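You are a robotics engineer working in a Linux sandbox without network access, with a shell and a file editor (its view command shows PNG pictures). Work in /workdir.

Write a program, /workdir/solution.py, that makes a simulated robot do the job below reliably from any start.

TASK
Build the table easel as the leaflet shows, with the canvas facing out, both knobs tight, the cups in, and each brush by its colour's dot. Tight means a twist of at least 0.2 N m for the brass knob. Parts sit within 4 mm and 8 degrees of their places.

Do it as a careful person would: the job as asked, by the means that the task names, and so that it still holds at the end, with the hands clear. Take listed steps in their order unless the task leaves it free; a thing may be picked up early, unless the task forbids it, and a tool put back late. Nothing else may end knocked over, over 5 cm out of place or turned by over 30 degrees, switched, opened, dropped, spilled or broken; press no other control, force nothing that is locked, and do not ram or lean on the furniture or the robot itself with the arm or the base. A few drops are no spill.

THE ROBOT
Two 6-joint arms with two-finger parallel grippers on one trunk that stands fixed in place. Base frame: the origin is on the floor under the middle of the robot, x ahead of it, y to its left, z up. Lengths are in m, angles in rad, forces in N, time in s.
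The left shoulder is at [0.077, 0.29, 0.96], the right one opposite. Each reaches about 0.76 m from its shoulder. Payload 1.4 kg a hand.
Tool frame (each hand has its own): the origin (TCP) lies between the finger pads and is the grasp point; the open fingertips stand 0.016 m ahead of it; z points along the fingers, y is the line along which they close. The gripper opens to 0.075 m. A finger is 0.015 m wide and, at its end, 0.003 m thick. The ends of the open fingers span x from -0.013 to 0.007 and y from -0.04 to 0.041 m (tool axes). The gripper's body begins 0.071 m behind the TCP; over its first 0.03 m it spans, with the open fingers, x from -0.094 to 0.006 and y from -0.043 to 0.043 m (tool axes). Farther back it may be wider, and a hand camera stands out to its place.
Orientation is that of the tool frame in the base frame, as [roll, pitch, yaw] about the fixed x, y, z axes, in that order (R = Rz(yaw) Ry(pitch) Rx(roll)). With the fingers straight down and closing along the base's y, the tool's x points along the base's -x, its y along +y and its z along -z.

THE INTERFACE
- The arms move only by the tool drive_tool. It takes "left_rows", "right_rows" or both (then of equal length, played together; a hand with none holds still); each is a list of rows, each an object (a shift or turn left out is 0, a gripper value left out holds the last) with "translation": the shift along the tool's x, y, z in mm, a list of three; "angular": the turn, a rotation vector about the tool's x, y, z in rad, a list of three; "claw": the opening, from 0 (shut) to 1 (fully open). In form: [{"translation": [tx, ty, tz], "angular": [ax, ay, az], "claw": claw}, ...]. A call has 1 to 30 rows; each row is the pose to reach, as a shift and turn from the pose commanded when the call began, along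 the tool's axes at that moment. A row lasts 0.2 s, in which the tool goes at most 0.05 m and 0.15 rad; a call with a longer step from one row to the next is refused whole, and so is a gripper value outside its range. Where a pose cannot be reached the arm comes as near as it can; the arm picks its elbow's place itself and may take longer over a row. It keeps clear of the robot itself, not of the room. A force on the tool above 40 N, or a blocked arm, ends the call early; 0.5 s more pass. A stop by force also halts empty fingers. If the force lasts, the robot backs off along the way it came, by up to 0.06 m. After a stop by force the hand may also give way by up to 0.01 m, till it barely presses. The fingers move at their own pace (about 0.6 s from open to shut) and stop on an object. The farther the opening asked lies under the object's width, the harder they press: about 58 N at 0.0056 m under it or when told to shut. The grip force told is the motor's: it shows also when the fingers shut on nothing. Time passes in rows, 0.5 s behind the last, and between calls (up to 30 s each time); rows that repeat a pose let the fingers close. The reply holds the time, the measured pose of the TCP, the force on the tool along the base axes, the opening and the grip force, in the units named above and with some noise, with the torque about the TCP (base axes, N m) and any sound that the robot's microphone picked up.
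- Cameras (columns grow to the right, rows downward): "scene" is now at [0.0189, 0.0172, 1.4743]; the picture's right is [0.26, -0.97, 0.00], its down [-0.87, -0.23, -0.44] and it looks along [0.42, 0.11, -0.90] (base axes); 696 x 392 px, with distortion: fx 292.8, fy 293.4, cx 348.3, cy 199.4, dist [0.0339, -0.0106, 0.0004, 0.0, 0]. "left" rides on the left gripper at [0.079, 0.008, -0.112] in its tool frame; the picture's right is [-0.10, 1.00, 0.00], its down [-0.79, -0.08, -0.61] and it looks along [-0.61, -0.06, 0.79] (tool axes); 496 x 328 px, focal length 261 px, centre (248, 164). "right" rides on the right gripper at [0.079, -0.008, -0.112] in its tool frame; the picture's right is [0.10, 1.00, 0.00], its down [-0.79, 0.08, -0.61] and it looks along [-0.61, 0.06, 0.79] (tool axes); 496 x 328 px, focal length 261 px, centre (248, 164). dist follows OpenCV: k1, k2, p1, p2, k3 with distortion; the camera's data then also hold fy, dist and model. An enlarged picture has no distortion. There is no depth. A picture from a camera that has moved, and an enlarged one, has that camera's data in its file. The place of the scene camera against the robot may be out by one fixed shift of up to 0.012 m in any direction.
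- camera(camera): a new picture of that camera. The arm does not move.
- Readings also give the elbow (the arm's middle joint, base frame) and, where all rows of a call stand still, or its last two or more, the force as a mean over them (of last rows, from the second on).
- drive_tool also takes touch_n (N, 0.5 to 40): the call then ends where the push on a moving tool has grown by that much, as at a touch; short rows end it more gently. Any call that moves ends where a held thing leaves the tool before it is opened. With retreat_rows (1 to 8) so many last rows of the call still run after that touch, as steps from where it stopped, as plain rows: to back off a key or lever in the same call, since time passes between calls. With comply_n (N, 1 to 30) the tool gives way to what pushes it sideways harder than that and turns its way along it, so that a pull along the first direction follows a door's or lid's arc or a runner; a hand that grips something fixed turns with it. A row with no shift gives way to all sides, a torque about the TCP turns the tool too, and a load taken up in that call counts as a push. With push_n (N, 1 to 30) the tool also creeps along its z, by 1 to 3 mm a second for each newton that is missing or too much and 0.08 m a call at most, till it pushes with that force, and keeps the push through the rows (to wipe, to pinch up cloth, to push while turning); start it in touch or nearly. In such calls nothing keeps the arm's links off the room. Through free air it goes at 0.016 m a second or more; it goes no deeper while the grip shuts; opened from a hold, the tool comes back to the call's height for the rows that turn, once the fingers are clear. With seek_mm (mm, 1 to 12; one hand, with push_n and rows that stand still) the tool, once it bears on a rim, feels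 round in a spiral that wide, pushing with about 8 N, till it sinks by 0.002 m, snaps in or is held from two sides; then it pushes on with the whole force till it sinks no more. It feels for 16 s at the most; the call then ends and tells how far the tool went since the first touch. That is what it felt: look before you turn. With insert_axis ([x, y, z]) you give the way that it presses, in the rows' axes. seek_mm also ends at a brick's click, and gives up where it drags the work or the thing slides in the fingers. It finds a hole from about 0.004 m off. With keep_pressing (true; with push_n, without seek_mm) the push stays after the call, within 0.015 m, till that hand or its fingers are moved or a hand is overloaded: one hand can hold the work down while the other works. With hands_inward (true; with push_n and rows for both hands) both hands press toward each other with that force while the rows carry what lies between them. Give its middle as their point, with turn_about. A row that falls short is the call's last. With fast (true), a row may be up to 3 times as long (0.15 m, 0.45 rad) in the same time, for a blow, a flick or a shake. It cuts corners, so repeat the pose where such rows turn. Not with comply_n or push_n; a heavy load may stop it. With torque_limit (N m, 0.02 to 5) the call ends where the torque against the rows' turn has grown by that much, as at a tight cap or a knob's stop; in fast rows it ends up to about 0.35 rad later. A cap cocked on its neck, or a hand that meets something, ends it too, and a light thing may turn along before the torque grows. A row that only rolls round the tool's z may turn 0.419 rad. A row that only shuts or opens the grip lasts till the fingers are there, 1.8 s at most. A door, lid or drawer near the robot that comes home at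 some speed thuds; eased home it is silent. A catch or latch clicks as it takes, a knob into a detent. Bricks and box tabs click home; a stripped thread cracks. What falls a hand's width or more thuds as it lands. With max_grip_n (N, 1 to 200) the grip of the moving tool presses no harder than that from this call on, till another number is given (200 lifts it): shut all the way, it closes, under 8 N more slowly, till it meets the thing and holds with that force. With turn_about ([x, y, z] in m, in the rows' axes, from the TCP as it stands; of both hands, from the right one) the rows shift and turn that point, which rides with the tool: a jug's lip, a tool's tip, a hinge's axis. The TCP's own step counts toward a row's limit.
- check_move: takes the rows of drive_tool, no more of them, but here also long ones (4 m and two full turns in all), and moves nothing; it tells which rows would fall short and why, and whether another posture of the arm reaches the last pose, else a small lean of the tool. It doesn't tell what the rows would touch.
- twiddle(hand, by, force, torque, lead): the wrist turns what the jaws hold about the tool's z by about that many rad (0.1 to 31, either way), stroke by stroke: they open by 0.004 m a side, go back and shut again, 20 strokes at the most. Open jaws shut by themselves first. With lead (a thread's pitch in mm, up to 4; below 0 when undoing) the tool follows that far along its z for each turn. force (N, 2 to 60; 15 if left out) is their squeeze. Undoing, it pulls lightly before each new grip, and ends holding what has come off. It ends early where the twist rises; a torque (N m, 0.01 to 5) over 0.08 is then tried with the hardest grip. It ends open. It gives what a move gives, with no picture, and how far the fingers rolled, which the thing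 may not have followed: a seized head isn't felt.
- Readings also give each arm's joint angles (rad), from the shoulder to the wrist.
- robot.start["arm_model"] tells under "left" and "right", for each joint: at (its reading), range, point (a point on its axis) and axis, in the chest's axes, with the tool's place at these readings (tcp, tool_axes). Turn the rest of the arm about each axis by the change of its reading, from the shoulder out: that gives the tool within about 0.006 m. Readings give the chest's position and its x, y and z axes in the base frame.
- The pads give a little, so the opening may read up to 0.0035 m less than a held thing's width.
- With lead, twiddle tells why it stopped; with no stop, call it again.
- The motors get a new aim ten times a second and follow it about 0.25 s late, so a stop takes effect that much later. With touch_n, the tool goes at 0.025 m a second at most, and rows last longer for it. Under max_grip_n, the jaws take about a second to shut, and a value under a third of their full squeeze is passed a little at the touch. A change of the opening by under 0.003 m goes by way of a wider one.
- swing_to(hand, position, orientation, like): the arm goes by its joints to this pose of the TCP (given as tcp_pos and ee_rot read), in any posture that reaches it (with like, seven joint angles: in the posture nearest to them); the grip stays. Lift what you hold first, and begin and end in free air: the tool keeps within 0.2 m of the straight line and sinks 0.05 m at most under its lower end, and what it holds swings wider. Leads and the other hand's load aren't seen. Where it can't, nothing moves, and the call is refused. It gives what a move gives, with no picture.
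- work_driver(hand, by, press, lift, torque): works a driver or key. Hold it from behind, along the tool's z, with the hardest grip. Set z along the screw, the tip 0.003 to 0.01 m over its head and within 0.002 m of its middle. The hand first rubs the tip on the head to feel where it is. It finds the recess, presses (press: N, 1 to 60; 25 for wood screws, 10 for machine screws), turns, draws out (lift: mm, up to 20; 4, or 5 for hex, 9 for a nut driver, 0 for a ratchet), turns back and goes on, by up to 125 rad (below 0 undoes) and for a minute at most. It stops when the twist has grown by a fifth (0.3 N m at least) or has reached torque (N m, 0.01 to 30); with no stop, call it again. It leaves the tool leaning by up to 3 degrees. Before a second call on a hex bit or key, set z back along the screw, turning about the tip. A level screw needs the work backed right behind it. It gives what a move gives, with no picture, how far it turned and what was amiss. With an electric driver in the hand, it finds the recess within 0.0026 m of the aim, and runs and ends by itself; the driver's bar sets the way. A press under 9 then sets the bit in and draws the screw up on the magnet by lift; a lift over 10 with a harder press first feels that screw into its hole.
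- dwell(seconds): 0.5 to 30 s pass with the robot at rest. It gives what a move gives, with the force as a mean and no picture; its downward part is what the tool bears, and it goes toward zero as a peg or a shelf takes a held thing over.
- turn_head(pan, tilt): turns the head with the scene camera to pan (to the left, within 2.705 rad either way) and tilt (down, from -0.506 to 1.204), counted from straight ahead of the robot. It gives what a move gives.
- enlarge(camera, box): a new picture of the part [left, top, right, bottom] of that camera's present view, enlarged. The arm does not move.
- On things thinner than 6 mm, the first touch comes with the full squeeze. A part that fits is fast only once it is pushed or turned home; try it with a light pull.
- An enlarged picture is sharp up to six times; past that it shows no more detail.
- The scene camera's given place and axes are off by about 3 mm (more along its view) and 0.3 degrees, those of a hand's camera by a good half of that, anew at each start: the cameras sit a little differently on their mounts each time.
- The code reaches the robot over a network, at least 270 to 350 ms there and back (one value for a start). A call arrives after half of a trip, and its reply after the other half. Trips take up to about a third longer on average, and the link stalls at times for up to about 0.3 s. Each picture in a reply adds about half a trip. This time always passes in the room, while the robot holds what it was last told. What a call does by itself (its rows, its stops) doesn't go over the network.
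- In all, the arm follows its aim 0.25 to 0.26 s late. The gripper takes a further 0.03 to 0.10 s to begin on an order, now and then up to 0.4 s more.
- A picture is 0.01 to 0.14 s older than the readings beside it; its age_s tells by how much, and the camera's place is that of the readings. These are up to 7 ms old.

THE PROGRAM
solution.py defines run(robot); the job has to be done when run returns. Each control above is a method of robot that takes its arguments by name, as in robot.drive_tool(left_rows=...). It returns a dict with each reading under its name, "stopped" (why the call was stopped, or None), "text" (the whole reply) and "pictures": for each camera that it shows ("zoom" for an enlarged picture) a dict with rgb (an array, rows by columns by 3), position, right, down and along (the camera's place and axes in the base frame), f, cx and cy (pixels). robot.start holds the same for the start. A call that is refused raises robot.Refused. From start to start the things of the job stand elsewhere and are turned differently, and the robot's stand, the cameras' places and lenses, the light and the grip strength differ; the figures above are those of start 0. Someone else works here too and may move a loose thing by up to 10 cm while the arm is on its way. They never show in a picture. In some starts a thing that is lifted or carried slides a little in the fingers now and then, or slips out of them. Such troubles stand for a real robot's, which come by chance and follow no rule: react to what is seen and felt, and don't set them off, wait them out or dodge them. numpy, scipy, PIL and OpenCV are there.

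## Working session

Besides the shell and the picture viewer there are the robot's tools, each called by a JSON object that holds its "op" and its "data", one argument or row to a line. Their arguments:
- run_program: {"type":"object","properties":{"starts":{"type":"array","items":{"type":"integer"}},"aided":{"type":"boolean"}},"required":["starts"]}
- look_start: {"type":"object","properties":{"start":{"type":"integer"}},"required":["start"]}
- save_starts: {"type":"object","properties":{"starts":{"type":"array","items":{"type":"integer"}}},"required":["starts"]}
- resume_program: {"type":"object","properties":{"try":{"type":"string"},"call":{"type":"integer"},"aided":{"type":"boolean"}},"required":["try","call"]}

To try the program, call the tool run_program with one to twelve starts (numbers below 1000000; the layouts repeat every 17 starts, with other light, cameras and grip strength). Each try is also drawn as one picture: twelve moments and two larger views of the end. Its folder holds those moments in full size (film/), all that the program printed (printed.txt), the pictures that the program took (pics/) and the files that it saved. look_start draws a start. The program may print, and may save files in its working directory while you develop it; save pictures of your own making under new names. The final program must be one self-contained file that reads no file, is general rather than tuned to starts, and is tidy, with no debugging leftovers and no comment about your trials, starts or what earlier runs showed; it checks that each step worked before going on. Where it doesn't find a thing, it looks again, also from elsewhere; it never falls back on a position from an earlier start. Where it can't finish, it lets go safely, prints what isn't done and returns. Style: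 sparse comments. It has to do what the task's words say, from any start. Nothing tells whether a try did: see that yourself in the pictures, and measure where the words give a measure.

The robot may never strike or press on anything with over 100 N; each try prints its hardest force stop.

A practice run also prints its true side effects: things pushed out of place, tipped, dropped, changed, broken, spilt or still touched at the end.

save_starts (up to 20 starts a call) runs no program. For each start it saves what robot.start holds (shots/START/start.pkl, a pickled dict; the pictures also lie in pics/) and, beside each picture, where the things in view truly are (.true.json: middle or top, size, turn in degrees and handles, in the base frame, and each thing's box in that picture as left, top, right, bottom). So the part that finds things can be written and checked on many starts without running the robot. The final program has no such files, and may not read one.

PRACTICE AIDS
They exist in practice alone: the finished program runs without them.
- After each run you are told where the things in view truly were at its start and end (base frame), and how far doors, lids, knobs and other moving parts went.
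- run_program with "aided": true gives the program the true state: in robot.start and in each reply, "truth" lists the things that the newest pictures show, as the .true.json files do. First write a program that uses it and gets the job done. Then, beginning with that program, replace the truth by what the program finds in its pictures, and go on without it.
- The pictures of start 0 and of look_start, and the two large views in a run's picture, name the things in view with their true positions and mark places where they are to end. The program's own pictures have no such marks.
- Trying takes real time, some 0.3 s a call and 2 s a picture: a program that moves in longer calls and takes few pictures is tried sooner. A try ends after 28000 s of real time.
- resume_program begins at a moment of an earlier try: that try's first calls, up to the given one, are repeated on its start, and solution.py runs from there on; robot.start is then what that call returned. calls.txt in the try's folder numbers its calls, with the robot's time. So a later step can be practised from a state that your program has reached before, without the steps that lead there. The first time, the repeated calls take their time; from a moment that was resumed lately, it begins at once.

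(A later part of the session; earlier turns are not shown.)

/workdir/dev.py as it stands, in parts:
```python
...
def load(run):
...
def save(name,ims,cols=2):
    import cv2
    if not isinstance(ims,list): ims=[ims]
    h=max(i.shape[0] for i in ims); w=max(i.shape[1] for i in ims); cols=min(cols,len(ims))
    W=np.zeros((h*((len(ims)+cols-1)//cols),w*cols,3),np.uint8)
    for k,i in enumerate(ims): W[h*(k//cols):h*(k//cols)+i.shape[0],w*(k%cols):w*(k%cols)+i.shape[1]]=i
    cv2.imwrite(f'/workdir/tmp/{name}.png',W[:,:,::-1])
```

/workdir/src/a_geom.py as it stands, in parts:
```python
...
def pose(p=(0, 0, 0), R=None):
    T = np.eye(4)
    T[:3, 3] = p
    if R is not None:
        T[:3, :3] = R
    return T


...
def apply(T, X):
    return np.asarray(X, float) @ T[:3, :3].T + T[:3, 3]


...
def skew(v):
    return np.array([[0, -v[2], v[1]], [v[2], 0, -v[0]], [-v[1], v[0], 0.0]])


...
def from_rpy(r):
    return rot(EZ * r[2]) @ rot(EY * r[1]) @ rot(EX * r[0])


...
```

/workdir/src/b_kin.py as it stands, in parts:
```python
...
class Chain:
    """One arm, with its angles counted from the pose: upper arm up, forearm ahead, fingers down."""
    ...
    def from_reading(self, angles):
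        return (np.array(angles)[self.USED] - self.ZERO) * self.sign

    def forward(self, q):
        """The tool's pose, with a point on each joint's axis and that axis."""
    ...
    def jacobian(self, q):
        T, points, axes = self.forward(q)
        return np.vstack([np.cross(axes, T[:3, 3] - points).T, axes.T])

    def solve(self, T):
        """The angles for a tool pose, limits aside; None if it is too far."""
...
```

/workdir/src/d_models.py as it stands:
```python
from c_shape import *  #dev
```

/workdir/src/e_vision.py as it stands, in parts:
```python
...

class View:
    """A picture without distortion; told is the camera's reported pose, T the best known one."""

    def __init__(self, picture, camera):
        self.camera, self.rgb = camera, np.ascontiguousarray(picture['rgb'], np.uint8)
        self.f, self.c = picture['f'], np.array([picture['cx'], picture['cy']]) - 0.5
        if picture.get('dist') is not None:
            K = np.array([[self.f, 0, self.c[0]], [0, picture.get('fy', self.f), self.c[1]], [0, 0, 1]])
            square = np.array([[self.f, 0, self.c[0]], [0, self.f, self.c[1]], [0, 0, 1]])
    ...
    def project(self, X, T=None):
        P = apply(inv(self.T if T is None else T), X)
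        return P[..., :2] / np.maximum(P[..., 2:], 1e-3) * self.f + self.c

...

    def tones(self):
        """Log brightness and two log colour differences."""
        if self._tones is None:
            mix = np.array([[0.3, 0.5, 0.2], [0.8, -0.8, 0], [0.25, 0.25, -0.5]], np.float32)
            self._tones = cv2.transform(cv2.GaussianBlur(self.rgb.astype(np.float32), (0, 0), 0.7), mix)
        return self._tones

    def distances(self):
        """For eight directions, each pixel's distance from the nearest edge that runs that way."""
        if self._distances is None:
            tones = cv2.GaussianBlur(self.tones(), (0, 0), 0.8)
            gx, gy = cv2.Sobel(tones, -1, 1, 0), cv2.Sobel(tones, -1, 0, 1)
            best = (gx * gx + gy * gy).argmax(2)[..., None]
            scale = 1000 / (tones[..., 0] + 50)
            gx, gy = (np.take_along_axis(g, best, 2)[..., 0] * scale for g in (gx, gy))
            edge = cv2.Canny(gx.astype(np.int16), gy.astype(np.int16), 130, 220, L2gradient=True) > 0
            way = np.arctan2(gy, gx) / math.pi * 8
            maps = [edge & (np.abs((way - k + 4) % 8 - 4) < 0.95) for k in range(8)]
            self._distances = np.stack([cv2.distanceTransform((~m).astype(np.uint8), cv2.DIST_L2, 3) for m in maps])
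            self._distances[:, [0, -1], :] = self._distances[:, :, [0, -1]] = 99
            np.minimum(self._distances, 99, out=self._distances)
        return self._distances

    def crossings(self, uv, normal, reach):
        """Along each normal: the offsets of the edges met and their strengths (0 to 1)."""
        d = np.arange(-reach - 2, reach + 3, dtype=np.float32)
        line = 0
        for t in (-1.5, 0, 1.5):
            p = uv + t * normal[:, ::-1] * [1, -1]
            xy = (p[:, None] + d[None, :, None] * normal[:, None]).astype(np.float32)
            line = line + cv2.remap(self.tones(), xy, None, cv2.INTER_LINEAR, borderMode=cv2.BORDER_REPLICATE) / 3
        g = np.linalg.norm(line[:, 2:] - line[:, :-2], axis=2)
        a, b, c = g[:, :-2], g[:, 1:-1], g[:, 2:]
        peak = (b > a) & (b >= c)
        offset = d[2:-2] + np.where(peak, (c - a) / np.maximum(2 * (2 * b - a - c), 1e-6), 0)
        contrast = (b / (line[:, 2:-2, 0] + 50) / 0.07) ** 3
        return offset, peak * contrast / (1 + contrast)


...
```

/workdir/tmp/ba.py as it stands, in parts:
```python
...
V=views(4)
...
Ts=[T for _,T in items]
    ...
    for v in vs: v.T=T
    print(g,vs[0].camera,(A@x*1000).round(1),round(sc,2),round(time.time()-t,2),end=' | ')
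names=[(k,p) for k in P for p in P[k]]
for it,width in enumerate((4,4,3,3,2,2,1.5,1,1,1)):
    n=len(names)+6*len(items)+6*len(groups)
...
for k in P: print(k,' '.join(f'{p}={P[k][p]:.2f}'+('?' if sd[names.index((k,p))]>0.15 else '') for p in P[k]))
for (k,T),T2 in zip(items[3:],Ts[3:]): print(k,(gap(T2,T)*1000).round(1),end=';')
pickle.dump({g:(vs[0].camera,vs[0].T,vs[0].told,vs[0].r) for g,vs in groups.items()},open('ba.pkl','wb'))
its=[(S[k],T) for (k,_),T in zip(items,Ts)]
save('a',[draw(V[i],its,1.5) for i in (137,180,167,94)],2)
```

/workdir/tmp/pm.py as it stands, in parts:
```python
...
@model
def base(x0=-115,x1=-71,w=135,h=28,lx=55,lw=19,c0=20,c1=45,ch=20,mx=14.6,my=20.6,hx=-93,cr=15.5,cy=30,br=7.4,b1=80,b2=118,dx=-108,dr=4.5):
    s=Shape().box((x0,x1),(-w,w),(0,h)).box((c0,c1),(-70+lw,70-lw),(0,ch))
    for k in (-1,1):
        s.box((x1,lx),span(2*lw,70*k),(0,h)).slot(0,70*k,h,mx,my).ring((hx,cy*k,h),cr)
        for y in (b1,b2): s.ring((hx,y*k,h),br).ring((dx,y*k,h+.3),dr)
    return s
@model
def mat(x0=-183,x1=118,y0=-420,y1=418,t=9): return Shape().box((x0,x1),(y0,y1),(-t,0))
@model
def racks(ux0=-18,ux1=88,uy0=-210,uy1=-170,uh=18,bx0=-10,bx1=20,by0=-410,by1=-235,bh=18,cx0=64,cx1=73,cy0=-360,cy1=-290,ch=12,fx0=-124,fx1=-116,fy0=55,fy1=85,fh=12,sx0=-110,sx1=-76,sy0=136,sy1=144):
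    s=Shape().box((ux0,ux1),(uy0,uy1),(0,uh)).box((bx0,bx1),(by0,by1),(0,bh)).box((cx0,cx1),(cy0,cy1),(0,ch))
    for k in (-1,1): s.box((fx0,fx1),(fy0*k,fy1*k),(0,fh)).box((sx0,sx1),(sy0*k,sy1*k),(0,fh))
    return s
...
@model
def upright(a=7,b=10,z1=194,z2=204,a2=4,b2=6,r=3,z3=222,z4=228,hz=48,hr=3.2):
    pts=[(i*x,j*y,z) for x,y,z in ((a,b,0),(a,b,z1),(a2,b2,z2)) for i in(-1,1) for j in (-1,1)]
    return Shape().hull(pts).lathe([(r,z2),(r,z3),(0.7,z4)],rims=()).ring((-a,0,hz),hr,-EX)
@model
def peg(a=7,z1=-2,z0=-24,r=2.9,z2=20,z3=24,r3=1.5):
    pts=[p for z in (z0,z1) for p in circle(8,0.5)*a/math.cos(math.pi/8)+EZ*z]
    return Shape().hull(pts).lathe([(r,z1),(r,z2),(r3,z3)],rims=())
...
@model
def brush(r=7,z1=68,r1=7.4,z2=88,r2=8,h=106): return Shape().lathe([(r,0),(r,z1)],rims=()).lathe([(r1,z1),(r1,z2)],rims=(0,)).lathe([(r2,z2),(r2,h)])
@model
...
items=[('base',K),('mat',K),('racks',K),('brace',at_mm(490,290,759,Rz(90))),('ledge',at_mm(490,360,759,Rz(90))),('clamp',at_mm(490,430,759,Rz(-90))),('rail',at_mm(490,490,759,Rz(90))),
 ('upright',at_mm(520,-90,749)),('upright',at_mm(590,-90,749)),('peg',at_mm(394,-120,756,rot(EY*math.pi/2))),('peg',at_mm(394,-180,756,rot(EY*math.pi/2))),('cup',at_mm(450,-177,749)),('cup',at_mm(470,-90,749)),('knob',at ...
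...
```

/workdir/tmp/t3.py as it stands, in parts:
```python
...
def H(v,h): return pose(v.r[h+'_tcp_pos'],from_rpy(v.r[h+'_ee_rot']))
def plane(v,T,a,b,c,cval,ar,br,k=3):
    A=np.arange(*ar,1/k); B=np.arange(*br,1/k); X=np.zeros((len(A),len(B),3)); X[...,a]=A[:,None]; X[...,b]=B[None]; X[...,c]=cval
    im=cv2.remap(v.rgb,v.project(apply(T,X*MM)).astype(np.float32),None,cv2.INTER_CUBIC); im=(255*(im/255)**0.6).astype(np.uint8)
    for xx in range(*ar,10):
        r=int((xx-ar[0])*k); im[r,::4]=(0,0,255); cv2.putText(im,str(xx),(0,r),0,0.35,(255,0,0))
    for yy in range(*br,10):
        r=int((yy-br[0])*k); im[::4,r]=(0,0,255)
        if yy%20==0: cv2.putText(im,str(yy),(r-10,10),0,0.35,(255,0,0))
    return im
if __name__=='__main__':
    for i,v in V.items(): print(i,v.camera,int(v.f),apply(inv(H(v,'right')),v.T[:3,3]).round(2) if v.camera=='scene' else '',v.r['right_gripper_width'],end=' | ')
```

View /workdir/tmp/a.png

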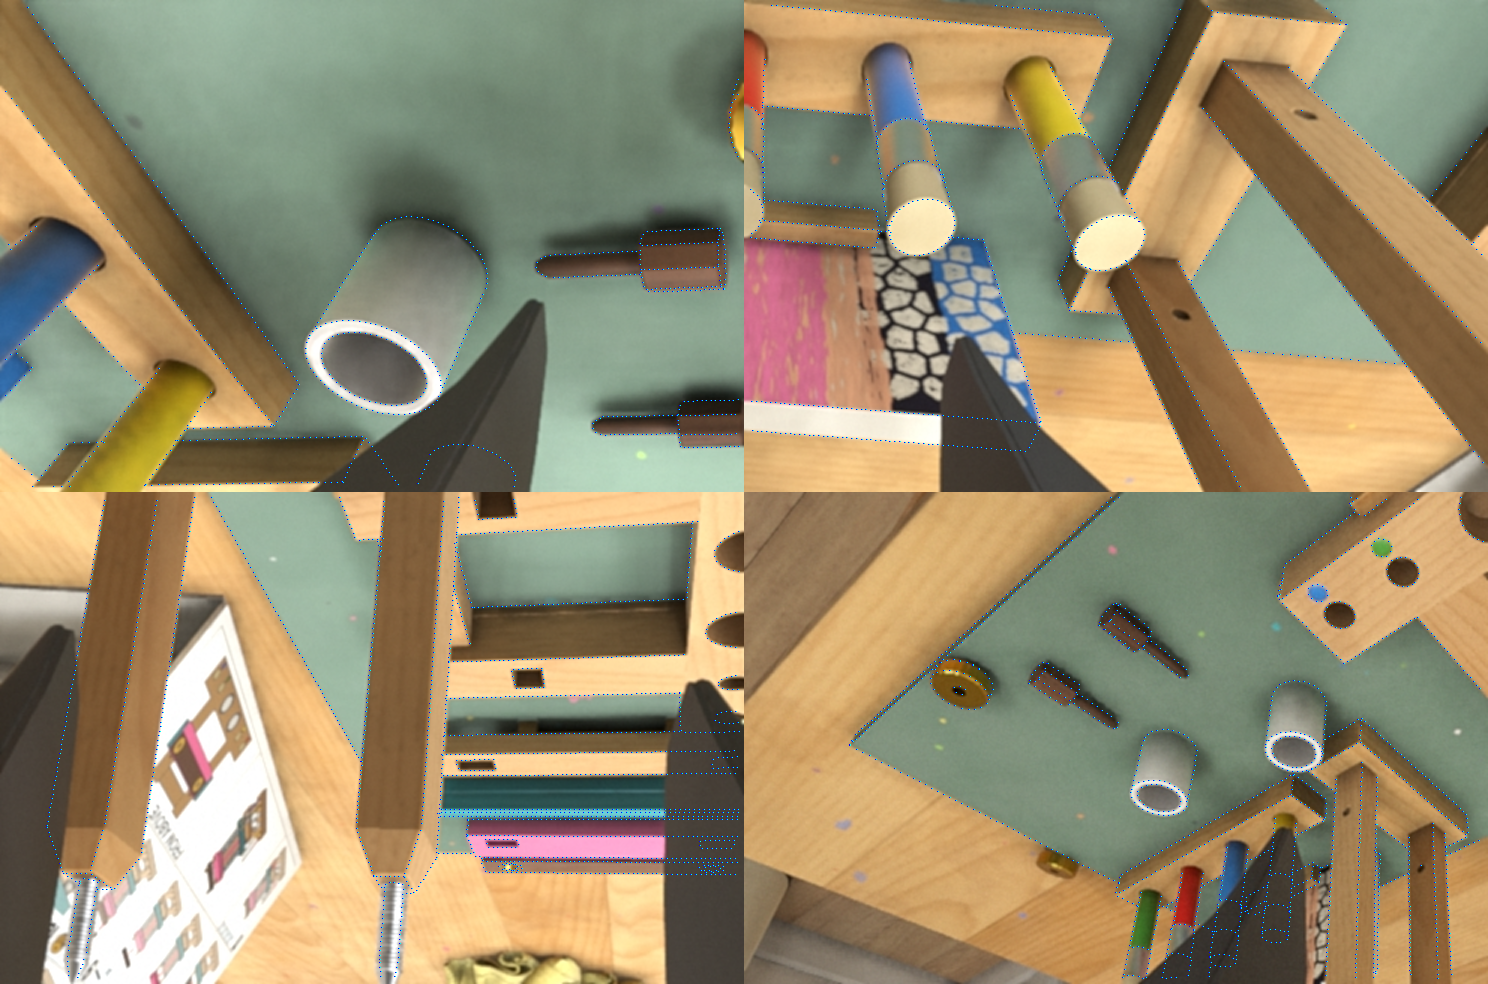

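```bash
cd /workdir && python3 - <<'EOF'
import re
s=open('src/e_vision.py').read()
a=s.index("    def tones(self):"); b=s.index("    def distances(self):")
s=s[:a]+'''    def tones(self):
        """Brightness and two colour differences, in linear light."""
        if self._tones is None:
            self._tones = cv2.transform(cv2.GaussianBlur(LINEAR[self.rgb], (0, 0), 0.7), MIX)
        return self._tones

'''+s[b:]
s=s.replace("tones = cv2.GaussianBlur(self.tones(), (0, 0), 0.8)","tones = cv2.transform(cv2.GaussianBlur(self.rgb.astype(np.float32), (0, 0), 1.0), MIX)")
s=s.replace("class View:","""import os  #dev
GAMMA = float(os.environ.get('GAMMA', 2.2))
LINEAR = (255 * (np.arange(256) / 255) ** GAMMA).astype(np.float32)
MIX = np.array([[0.3, 0.5, 0.2], [0.8, -0.8, 0], [0.25, 0.25, -0.5]], np.float32)


class View:""")
s=s.replace("contrast = (b / (line[:, 2:-2, 0] + 50) / 0.07) ** 3","""level = (np.maximum(line[:, 2:-2, 0], 0.5) / 255) ** (1 / GAMMA)
        contrast = (b / (GAMMA * level ** (GAMMA - 1) * (255 * level + 50) * 0.07)) ** 3""")
open('src/e_vision.py','w').write(s)
s=open('tmp/pm.py').read()
s=s.replace("hz=48,hr=3.2","hz=55,hr=3").replace("c0=20,c1=45,ch=20","c0=25,c1=50,ch=20").replace("x0=-183,x1=118,y0=-420,y1=418","x0=-180,x1=120,y0=-420,y1=420").replace("z1=-2,z0=-24","z1=-4,z0=-24").replace("z1=68,r1=7.4,z2=88,r2=8","z1=66,r1=7.3,z2=88,r2=7.7").replace("ux0=-18,ux1=88","ux0=-20,ux1=90").replace("uh=18","uh=20").replace("ch=12","ch=15").replace("z1=194,z2=204","z1=195,z2=205")
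open('tmp/pm.py','w').write(s)
s=open('tmp/ba.py').read()
s=s.replace("    print(g,vs[0].camera","    if 0: print(g,vs[0].camera").replace("(4,4,3,3,2,2,1.5,1,1,1)","(3,2,2,1.5,1,1)").replace("for (k,T),T2 in zip(items[3:],Ts[3:]):","for (k,T),T2 in []:")
s=s[:s.index("save('a'")]+'''
def plane(v,T,a,b,c,cval,ar,br,k=3):
    A=np.arange(*ar,1/k)[::-1]; B=np.arange(*br,1/k); X=np.zeros((len(A),len(B),3)); X[...,a]=A[:,None]; X[...,b]=B[None]; X[...,c]=cval
    im=cv2.remap(v.rgb,v.project(apply(T,X*MM)).astype(np.float32),None,cv2.INTER_CUBIC)
    for xx in range(*ar,5):
        r=len(A)-1-int((xx-ar[0])*k); im[r,::4]=(0,0,255); cv2.putText(im,str(xx),(0,r),0,0.35,(255,0,0))
    for yy in range(*br,5):
        r=int((yy-br[0])*k); im[::4,r]=(0,0,255); cv2.putText(im,str(yy),(r-10,10),0,0.35,(255,0,0))
    return im
save('a',[plane(V[153],Ts[7],2,1,0,-7,(35,75),(-15,15),10),plane(V[160],Ts[7],2,1,0,0,(190,235),(-15,15),10),plane(V[167],Ts[7],2,0,1,0,(190,235),(-15,15),10),cv2.resize(V[130].rgb[::-1,::-1][170:,100:360],None,fx=2,fy=2,interpolation=2)],4)
'''
open('tmp/ba.py','w').write(s)
EOF
cd tmp; export OMP_NUM_THREADS=1 OPENBLAS_NUM_THREADS=1; GAMMA=1.6 python3 ba.py > o1 & (sleep 3; GAMMA=2.2 python3 ba.py > o2); wait; grep -E "^(0|base|brace|cup|upr|rail)" o1; cat o2
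```

```text
0.82659966
base x0=-114.72 x1=-70.58 w=135.09 h=27.74 lx=54.80 lw=18.99 c0=25.36 c1=50.16 ch=19.21 mx=14.02 my=20.19 hx=-92.70 cr=15.43 cy=30.02 br=7.30 b1=80.02 b2=118.01 dx=-107.35 dr=4.34
brace w=15.93 l=94.80 h=11.67 a=15.63 b=21.66
rail w=13.84 l=89.84 h=9.78 r=8.56 r2=5.59
upright a=6.92 b=10.12 z1=195.23 z2=204.69 a2=3.20 b2=6.26 r=2.02 z3=221.56? z4=227.70? hz=53.00 hr=2.97
cup r=15.01 h=39.94 ri=11.73 r0=14.25 z0=2.42?
0.8249122
base x0=-114.69 x1=-70.65 w=135.05 h=27.75 lx=54.78 lw=18.94 c0=25.39 c1=50.05 ch=19.26 mx=14.21 my=20.35 hx=-92.72 cr=15.47 cy=30.02 br=7.36 b1=80.02 b2=118.01 dx=-107.36 dr=4.41
mat x0=-179.76 x1=118.95 y0=-419.22 y1=419.38 t=8.26
racks ux0=-19.66 ux1=89.77 uy0=-209.81 uy1=-170.00 uh=19.57 bx0=-9.85 bx1=20.17 by0=-409.50 by1=-234.90 bh=17.72 cx0=64.54 cx1=72.10 cy0=-359.55 cy1=-290.02 ch=14.40 fx0=-123.26 fx1=-115.93 fy0=55.30 fy1=84.79 fh=11.38 sx0=-109.53 sx1=-75.06 sy0=135.83 sy1=143.37
brace w=15.87 l=94.77 h=11.67 a=15.78 b=21.80
ledge x0=-27.73 x1=15.68 l=104.77 h=11.74 xl=-22.76 hl=23.35 a=15.80 b=21.81
clamp x0=-30.12 x1=15.74 l=91.89 h=11.72 xl=-25.03 hl=-3.46 a=15.71 b=21.76
rail w=13.82 l=89.86 h=9.81 r=8.54 r2=5.65
upright a=6.95 b=10.14 z1=195.20 z2=204.72 a2=3.26 b2=6.18 r=2.02 z3=221.73? z4=227.75? hz=53.08 hr=3.04
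peg a=7.00 z1=-4.06? z0=-23.14? r=2.88 z2=21.19? z3=23.89? r3=1.57
cup r=14.97 h=39.93 ri=11.78 r0=14.27 z0=2.48?
knob r=12.84 z0=4.95 h=13.21 ri=3.18
brush r=6.89 z1=65.88 r1=7.15 z2=88.31 r2=7.54 h=105.87
canvas t=6.44 w=79.45 h=99.42
```

View /workdir/tmp/a.png

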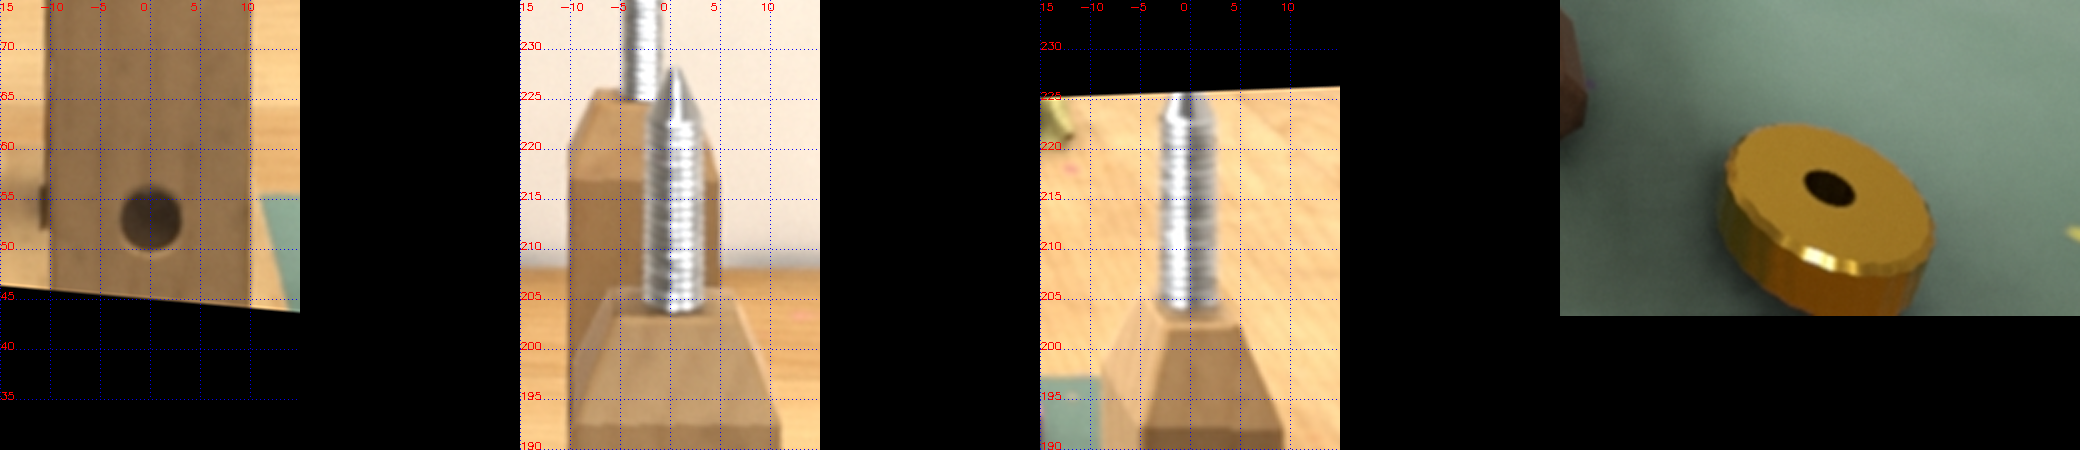

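```bash
cd /workdir/tmp && cat > t5.py <<'EOF'
from pm import *
D=pickle.load(open('ba.pkl','rb')); st=load(4)[0][2]
for h in ('left','right'):
    ch=Chain(st['arm_model'][h],np.array([0,0,.96])); rows=[]
    for g,(cam,T,told,r) in D.items():
        if cam!=h: continue
        Hr=pose(r[h+'_tcp_pos'],from_rpy(r[h+'_ee_rot'])); q=ch.solve(Hr); Ht=T@inv(told)@Hr
        J=ch.jacobian(q); e=gap(Ht,Hr); F_,pts,ax=ch.forward(q)
        cm=[(1,1.3,(pts[1]+pts[2])/2),(2,1.0,(pts[2]+pts[3])/2),(3,0.5,(pts[3]+pts[4])/2),(4,0.4,apply(F_,[-.044,0,-.15])),(5,0.7,apply(F_,[-.04,0,-.085]))]
        tau=np.array([sum(m*9.81*np.cross(c-pts[i],-EZ)@ax[i] for k,m,c in cm if k>=i) for i in range(6)])
        rows.append((q,J,e,tau,Hr))
        print(q.round(2),(np.linalg.solve(J,e)*1000).round(0),tau[1:].round(1),(e[:3]*1000).round(1))
    for name,f in dict(off=lambda q,J,t,H:[J],he=lambda q,J,t,H:[J,np.kron(np.eye(2),H[:3,:3])],grav=lambda q,J,t,H:[J,np.kron(np.eye(2),H[:3,:3]),J*t],scale=lambda q,J,t,H:[J,np.kron(np.eye(2),H[:3,:3]),J*q],both=lambda q,J,t,H:[J,np.kron(np.eye(2),H[:3,:3]),J*q,J*t],gb=lambda q,J,t,H:[J,np.kron(np.eye(2),H[:3,:3]),J*t,J*np.tanh(t/.05)],sc=lambda q,J,t,H:[J,np.kron(np.eye(2),H[:3,:3]),J*t,J*np.sin(q),J*np.cos(q)]).items():
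        W=np.array([1,1,1,.2,.2,.2])
        A=np.vstack([np.hstack(f(q,J,t,H))*W[:,None] for q,J,e,t,H in rows]); b=np.concatenate([r[2]*W for r in rows])
        x=np.linalg.solve(A.T@A+1e-4*np.eye(A.shape[1]),A.T@b); print(name,((b-A@x).reshape(-1,6).std(0)/W*1000).round(2), (x*1000).round(1) if name in('grav','gb') else '')
EOF
python3 t5.py
```

```text
[-0.53  0.5  -0.17 -0.33 -0.01  0.52] [-34. -61.  58. -57.  45.  34.] [ 9.3  5.3  0.1  0.  -0. ] [-3.  -5.4  5. ]
[-0.46  0.77 -0.32 -0.44 -0.    0.46] [-29. -68.  84. -72.  44.  28.] [11.   5.1  0.1  0.   0. ] [-3.  -4.9  5.1]
[-0.53  0.68 -0.33 -0.34  0.   -0.67] [-25. -54.  55. -51.  45.  26.] [10.5  5.2  0.1 -0.  -0. ] [-1.  -3.5  8.3]
[-0.48  0.77 -0.37 -0.5  -0.17 -1.09] [-23. -56.  63. -56.  47.  20.] [11.2  5.4  0.2  0.1  0. ] [-0.7 -2.9  9. ]
[-0.52  0.64 -0.16 -0.5   0.19  1.42] [-34. -59.  64. -58.  45.  35.] [10.2  5.2  0.1 -0.1  0. ] [-2.2 -6.6  7.5]
[-0.52  0.51  0.21 -1.11  0.22  0.48] [-31. -65.  73. -58.  50.  30.] [ 9.4  5.3  0.7 -0.1 -0. ] [-5.8 -3.6 10.2]
[ 0.06  0.49  0.05 -0.54  0.   -0.05] [-10. -68.  68. -53.  35.  14.] [ 9.   5.   0.1 -0.   0. ] [-3.1  1.6  6.3]
[ 0.32  0.89 -0.46 -0.14  0.09 -0.3 ] [ -4. -69.  95. -83.  29.   2.] [11.3  4.7 -0.4 -0.1 -0. ] [-1.1  3.   2.3]
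[ 0.1   0.71 -0.18 -0.52  0.    1.47] [-16. -66.  80. -67.  38.  19.] [10.6  5.1  0.1  0.   0. ] [-1.3 -0.9  5.9]
[ 0.26  0.73 -0.21 -0.6   0.29  1.31] [-13. -69.  90. -70.  30.  18.] [10.8  5.2  0.2 -0.2 -0. ] [-1.8 -1.2  7.7]
[ 0.33  0.81 -0.39 -0.36 -0.18 -1.91] [ -5. -52.  62. -52.  37.   0.] [11.2  5.1  0.   0.1  0. ] [-0.9  3.7  7.9]
[-0.07  0.73 -0.15 -0.56  0.2  -1.51] [-20. -58.  61. -50.  35.  18.] [10.6  5.   0.1 -0.1 -0. ] [-0.3 -3.  11.7]
[ 0.32  0.26  0.68 -1.42 -0.15 -0.28] [  1. -76.  69. -42.  26.   6.] [7.  4.8 0.8 0.1 0. ] [-8.1  2.   9.6]
[-0.59  0.25 -0.18 -0.36  0.02  0.08] [-38. -55.  41. -41.  51.  35.] [ 7.7  5.6  0.5 -0.  -0. ] [-4.7 -4.9  8.3]
[-0.57  0.46 -0.3  -0.75 -0.39 -0.51] [-26. -60.  68. -59.  54.  22.] [ 9.8  6.1  0.9  0.2 -0. ] [-5.3 -2.4  8.4]
[-0.55  0.88 -0.63 -0.66 -0.43 -0.75] [-21. -70. 104. -81.  52.  17.] [12.4  5.9  0.7  0.2 -0. ] [-3.2 -2.1  6.7]
off [1.24 3.39 2.53 6.59 3.72 2.33] 
he [1.32 2.99 2.1  6.93 2.9  2.33] 
grav [1.16 3.13 0.82 6.07 3.67 2.4 ] [-20.6 -93.8 100.8 -64.5  41.3  10.1   1.2  -0.8  -2.3   0.7  -1.2 -10.1   0.    3.9  -6.5   8.3  27.5  -0. ]
scale [1.12 1.27 0.74 6.09 3.45 5.8 ] 
both [0.91 1.18 0.84 5.96 3.43 5.82] 
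gb [1.16 3.11 0.82 6.31 3.65 2.37] [-20.5 -47.1  50.5 -64.8  41.3  10.1   1.2  -0.8  -2.3   0.6  -1.2 -10.1   0.    3.9  -6.5   8.    7.8  -0.    0.  -47.1  50.5   0.3   2.8  -0.3]
sc [0.85 1.13 0.8  6.09 3.14 5.48] 
[ 0.36  0.26  0.16 -0.43  0.01 -0.36] [  4.  -9.  15. -30. -26. -23.] [ 7.3  5.2  0.1 -0.   0. ] [ 4.  -0.9 -2.4]
[ 0.42  0.52  0.27 -0.78  0.01 -0.42] [  1.  -0.   7. -25. -26. -22.] [ 8.7  4.5  0.1 -0.   0. ] [ 4.7 -1.3 -2.6]
[ 0.52  0.25  0.74 -1.43 -0.24 -0.47] [  1.  -4.   4. -20. -26. -17.] [ 6.6  4.5  0.7  0.1 -0. ] [ 4.8 -1.1  1.9]
[ 0.35  0.33  0.52 -0.95  0.17  1.04] [ 20.  -6.  13. -33. -31. -37.] [ 7.2  4.5  0.2 -0.1 -0. ] [ 2.   2.8 -0.6]
[ 0.18  0.23  0.45 -1.17 -0.08 -0.15] [  4.  -5.   1. -14. -23. -20.] [ 7.4  5.5  0.8  0.  -0. ] [ 3.6 -0.8  2.6]
[ 0.58  0.34  0.45 -1.41 -0.36 -0.46] [  7.  -6.   4. -15. -28. -18.] [ 8.2  5.4  1.   0.2 -0. ] [2.6 0.7 3.6]
[ 0.57  0.22  0.02 -0.87 -0.35 -0.45] [  9.  -1.  -2. -12. -28. -21.] [ 8.   6.2  1.   0.2 -0. ] [2.6 1.6 3.3]
[ 0.1   0.55 -0.38 -0.41  0.55  1.13] [ 14. -15.  23. -36. -30. -34.] [10.   5.6  0.5 -0.3 -0. ] [ 1.3  2.3 -0.4]
[-0.09  0.67 -0.46 -0.26  0.29  1.38] [  9. -17.  31. -38. -24. -30.] [10.6  5.4  0.2 -0.2 -0. ] [ 1.2  0.  -0.8]
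[ 0.13  0.87 -0.76 -0.26 -0.02 -0.13] [  2. -13.  28. -34. -23. -21.] [11.9  5.5  0.3  0.  -0. ] [ 3.3 -1.4 -1.4]
[-0.13  0.45  0.32 -1.17  0.05  0.12] [  4.  -4.   8. -25. -20. -21.] [ 8.8  5.2  0.7 -0.  -0. ] [ 3.4 -1.3  0.7]
[ 0.75  0.66 -0.33 -0.54  0.01  0.04] [ 12.   5.   1. -22. -32. -26.] [10.7  5.6  0.4 -0.  -0. ] [ 2.6  4.2 -2.1]
[ 0.79  0.97 -0.79 -0.19  0.   -0.79] [  4.  -6.  25. -34. -31. -24.] [12.2  5.3  0.1 -0.   0. ] [ 4.5  0.6 -4.8]
off [0.9  1.82 1.28 3.37 2.54 2.74] 
he [0.74 1.   1.15 3.29 2.34 2.81] 
grav [0.49 1.03 0.53 3.44 2.14 2.31] [  6.6 -29.6  19.5 -18.1 -23.  -11.5  -2.5   0.1   3.    4.3  -4.5  11.5   0.    1.8  -1.4   8.   26.5  -1.3]
scale [0.59 0.8  0.56 3.53 1.92 2.55] 
both [0.51 0.83 0.5  3.46 2.05 2.55] 
gb [0.51 1.02 0.53 3.42 2.03 2.23] [  6.5 -14.9   9.7  -7.5 -23.2 -11.5  -2.5   0.2   3.1   4.   -4.7  11.5   0.    1.9  -1.4   9.2  21.7  -1.2   0.  -14.9   9.7 -11.    1.  -24.6]
sc [0.5  0.82 0.49 3.55 2.18 2.16] 
```

```bash
cd /workdir/tmp && cat > t5.py <<'EOF'
from pm import *
D=pickle.load(open('ba.pkl','rb')); C=load(4); st=C[0][2]
for h in ('left','right'):
    ch=Chain(st['arm_model'][h],np.array([0,0,.96])); rows=[]
    for g,(cam,T,told,r) in D.items():
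        if cam!=h: continue
        Hr=pose(r[h+'_tcp_pos'],from_rpy(r[h+'_ee_rot'])); q=ch.solve(Hr); Ht=T@inv(told)@Hr
        rp=[c[2] for c in C[:g-1] if isinstance(c[2],dict) and 'time_s' in c[2]][-1]; dq=q-ch.from_reading(rp[h+'_joint angles'])
        J=ch.jacobian(q); e=gap(Ht,Hr); F_,pts,ax=ch.forward(q)
        cm=[(1,1.3,(pts[1]+pts[2])/2),(2,1.0,(pts[2]+pts[3])/2),(3,0.5,(pts[3]+pts[4])/2),(4,0.4,apply(F_,[-.044,0,-.15])),(5,0.7,apply(F_,[-.04,0,-.085]))]
        tau=np.array([sum(m*9.81*np.cross(c-pts[i],-EZ)@ax[i] for k,m,c in cm if k>=i) for i in range(6)])
        B=np.eye(6); B[:3,3:]=-skew(Hr[:3,3]-ch.shoulder)
        Bs=B[:,3:]@ax[1]*tau[1]
        rows.append((dict(o=J,e=np.kron(np.eye(2),Hr[:3,:3]),g=J*tau,b=B,s=J*q,d=J*np.tanh(dq/.01),t=J*np.tanh(tau/.05),S=np.hstack([J*np.sin(q),J*np.cos(q)]),f=Bs[:,None],T=np.hstack([J*np.sin(2*q),J*np.cos(2*q)])),e))
    for name in 'ob obg obs obgs obgd obgt obgf obgsd obgdt obgdte ogsd ogsdt ogSd obgsdte obgsdteT'.split():
        W=np.array([1,1,1,.2,.2,.2])
        A=np.vstack([np.hstack([f[k] for k in name])*W[:,None] for f,e in rows]); b=np.concatenate([r[1]*W for r in rows])
        x=np.linalg.solve(A.T@A+1e-4*np.eye(A.shape[1]),A.T@b); print(name,((b-A@x).reshape(-1,6).std(0)/W*1000).round(2), (x*1000).round(1) if name in('obgsd',) else '')
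EOF
python3 t5.py
```

```text
ob [1.39 1.9  1.13 3.06 3.44 2.27] 
obg [0.99 1.14 0.7  3.19 3.82 2.78] 
obs [0.89 1.13 0.8  2.91 4.63 1.88] 
obgs [0.74 1.1  0.43 3.04 3.66 1.88] 
obgd [0.95 1.03 0.63 2.43 3.68 3.11] 
obgt [0.99 1.13 0.7  3.26 3.8  2.8 ] 
obgf [1.   1.13 0.69 3.28 3.66 2.78] 
obgsd [0.72 0.95 0.43 2.26 3.43 2.29] [ -8.3  -4.  -52.1 -64.   40.8  13.7  -9.9  -1.2   6.7  -4.8 -16.   -5.2   0.   -2.3  16.1  -3.3 -38.5  -0.1   0.1  36.   14.3  -7.1 -32.7   2.8   1.7   0.1  -0.5   0.8
  -1.5   0.5]
obgdt [0.94 1.01 0.63 2.63 3.66 3.11] 
obgdte [0.37 0.52 0.37 1.57 1.67 2.35] 
ogsd [0.9  1.34 0.84 5.95 4.29 6.14] 
ogsdt [0.89 1.25 0.84 6.26 4.04 6.07] 
ogSd [0.85 1.31 0.82 6.15 3.87 5.95] 
obgsdte [0.33 0.5  0.34 1.42 1.44 1.27] 
obgsdteT [0.31 0.47 0.35 1.28 1.48 1.21] 
ob [0.71 1.79 0.89 1.67 2.33 1.79] 
obg [0.65 1.58 0.63 2.35 2.84 2.27] 
obs [0.61 1.55 0.6  2.45 2.8  2.55] 
obgs [0.65 1.55 0.49 2.41 2.67 2.44] 
obgd [0.61 1.25 0.57 2.38 2.67 2.86] 
obgt [0.7  1.56 0.63 2.34 2.74 2.29] 
obgf [0.62 1.59 0.64 2.34 2.62 2.25] 
obgsd [0.61 1.23 0.45 2.45 2.77 2.35] [  1.5  10.7   9.2 -23.4 -21.8 -20.8  -2.2   0.4  -0.2  -2.5  -6.4   1.9   0.   -0.9  -1.9   6.3  44.8  -0.1   0.6   8.5  -3.8   0.6  28.7  -4.   -2.8   0.    0.3   0.2
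   0.5   0.3]
obgdt [0.68 1.21 0.57 2.38 2.44 2.87] 
obgdte [0.34 0.45 0.25 1.23 1.19 1.57] 
ogsd [0.71 1.19 0.63 3.05 3.54 2.82] 
ogsdt [0.79 1.15 0.63 3.1  3.16 2.81] 
ogSd [0.62 1.2  0.51 3.23 3.46 2.48] 
obgsdte [0.35 0.43 0.21 1.02 1.09 1.48] 
obgsdteT [0.33 0.43 0.22 1.09 1.03 0.95] 
```

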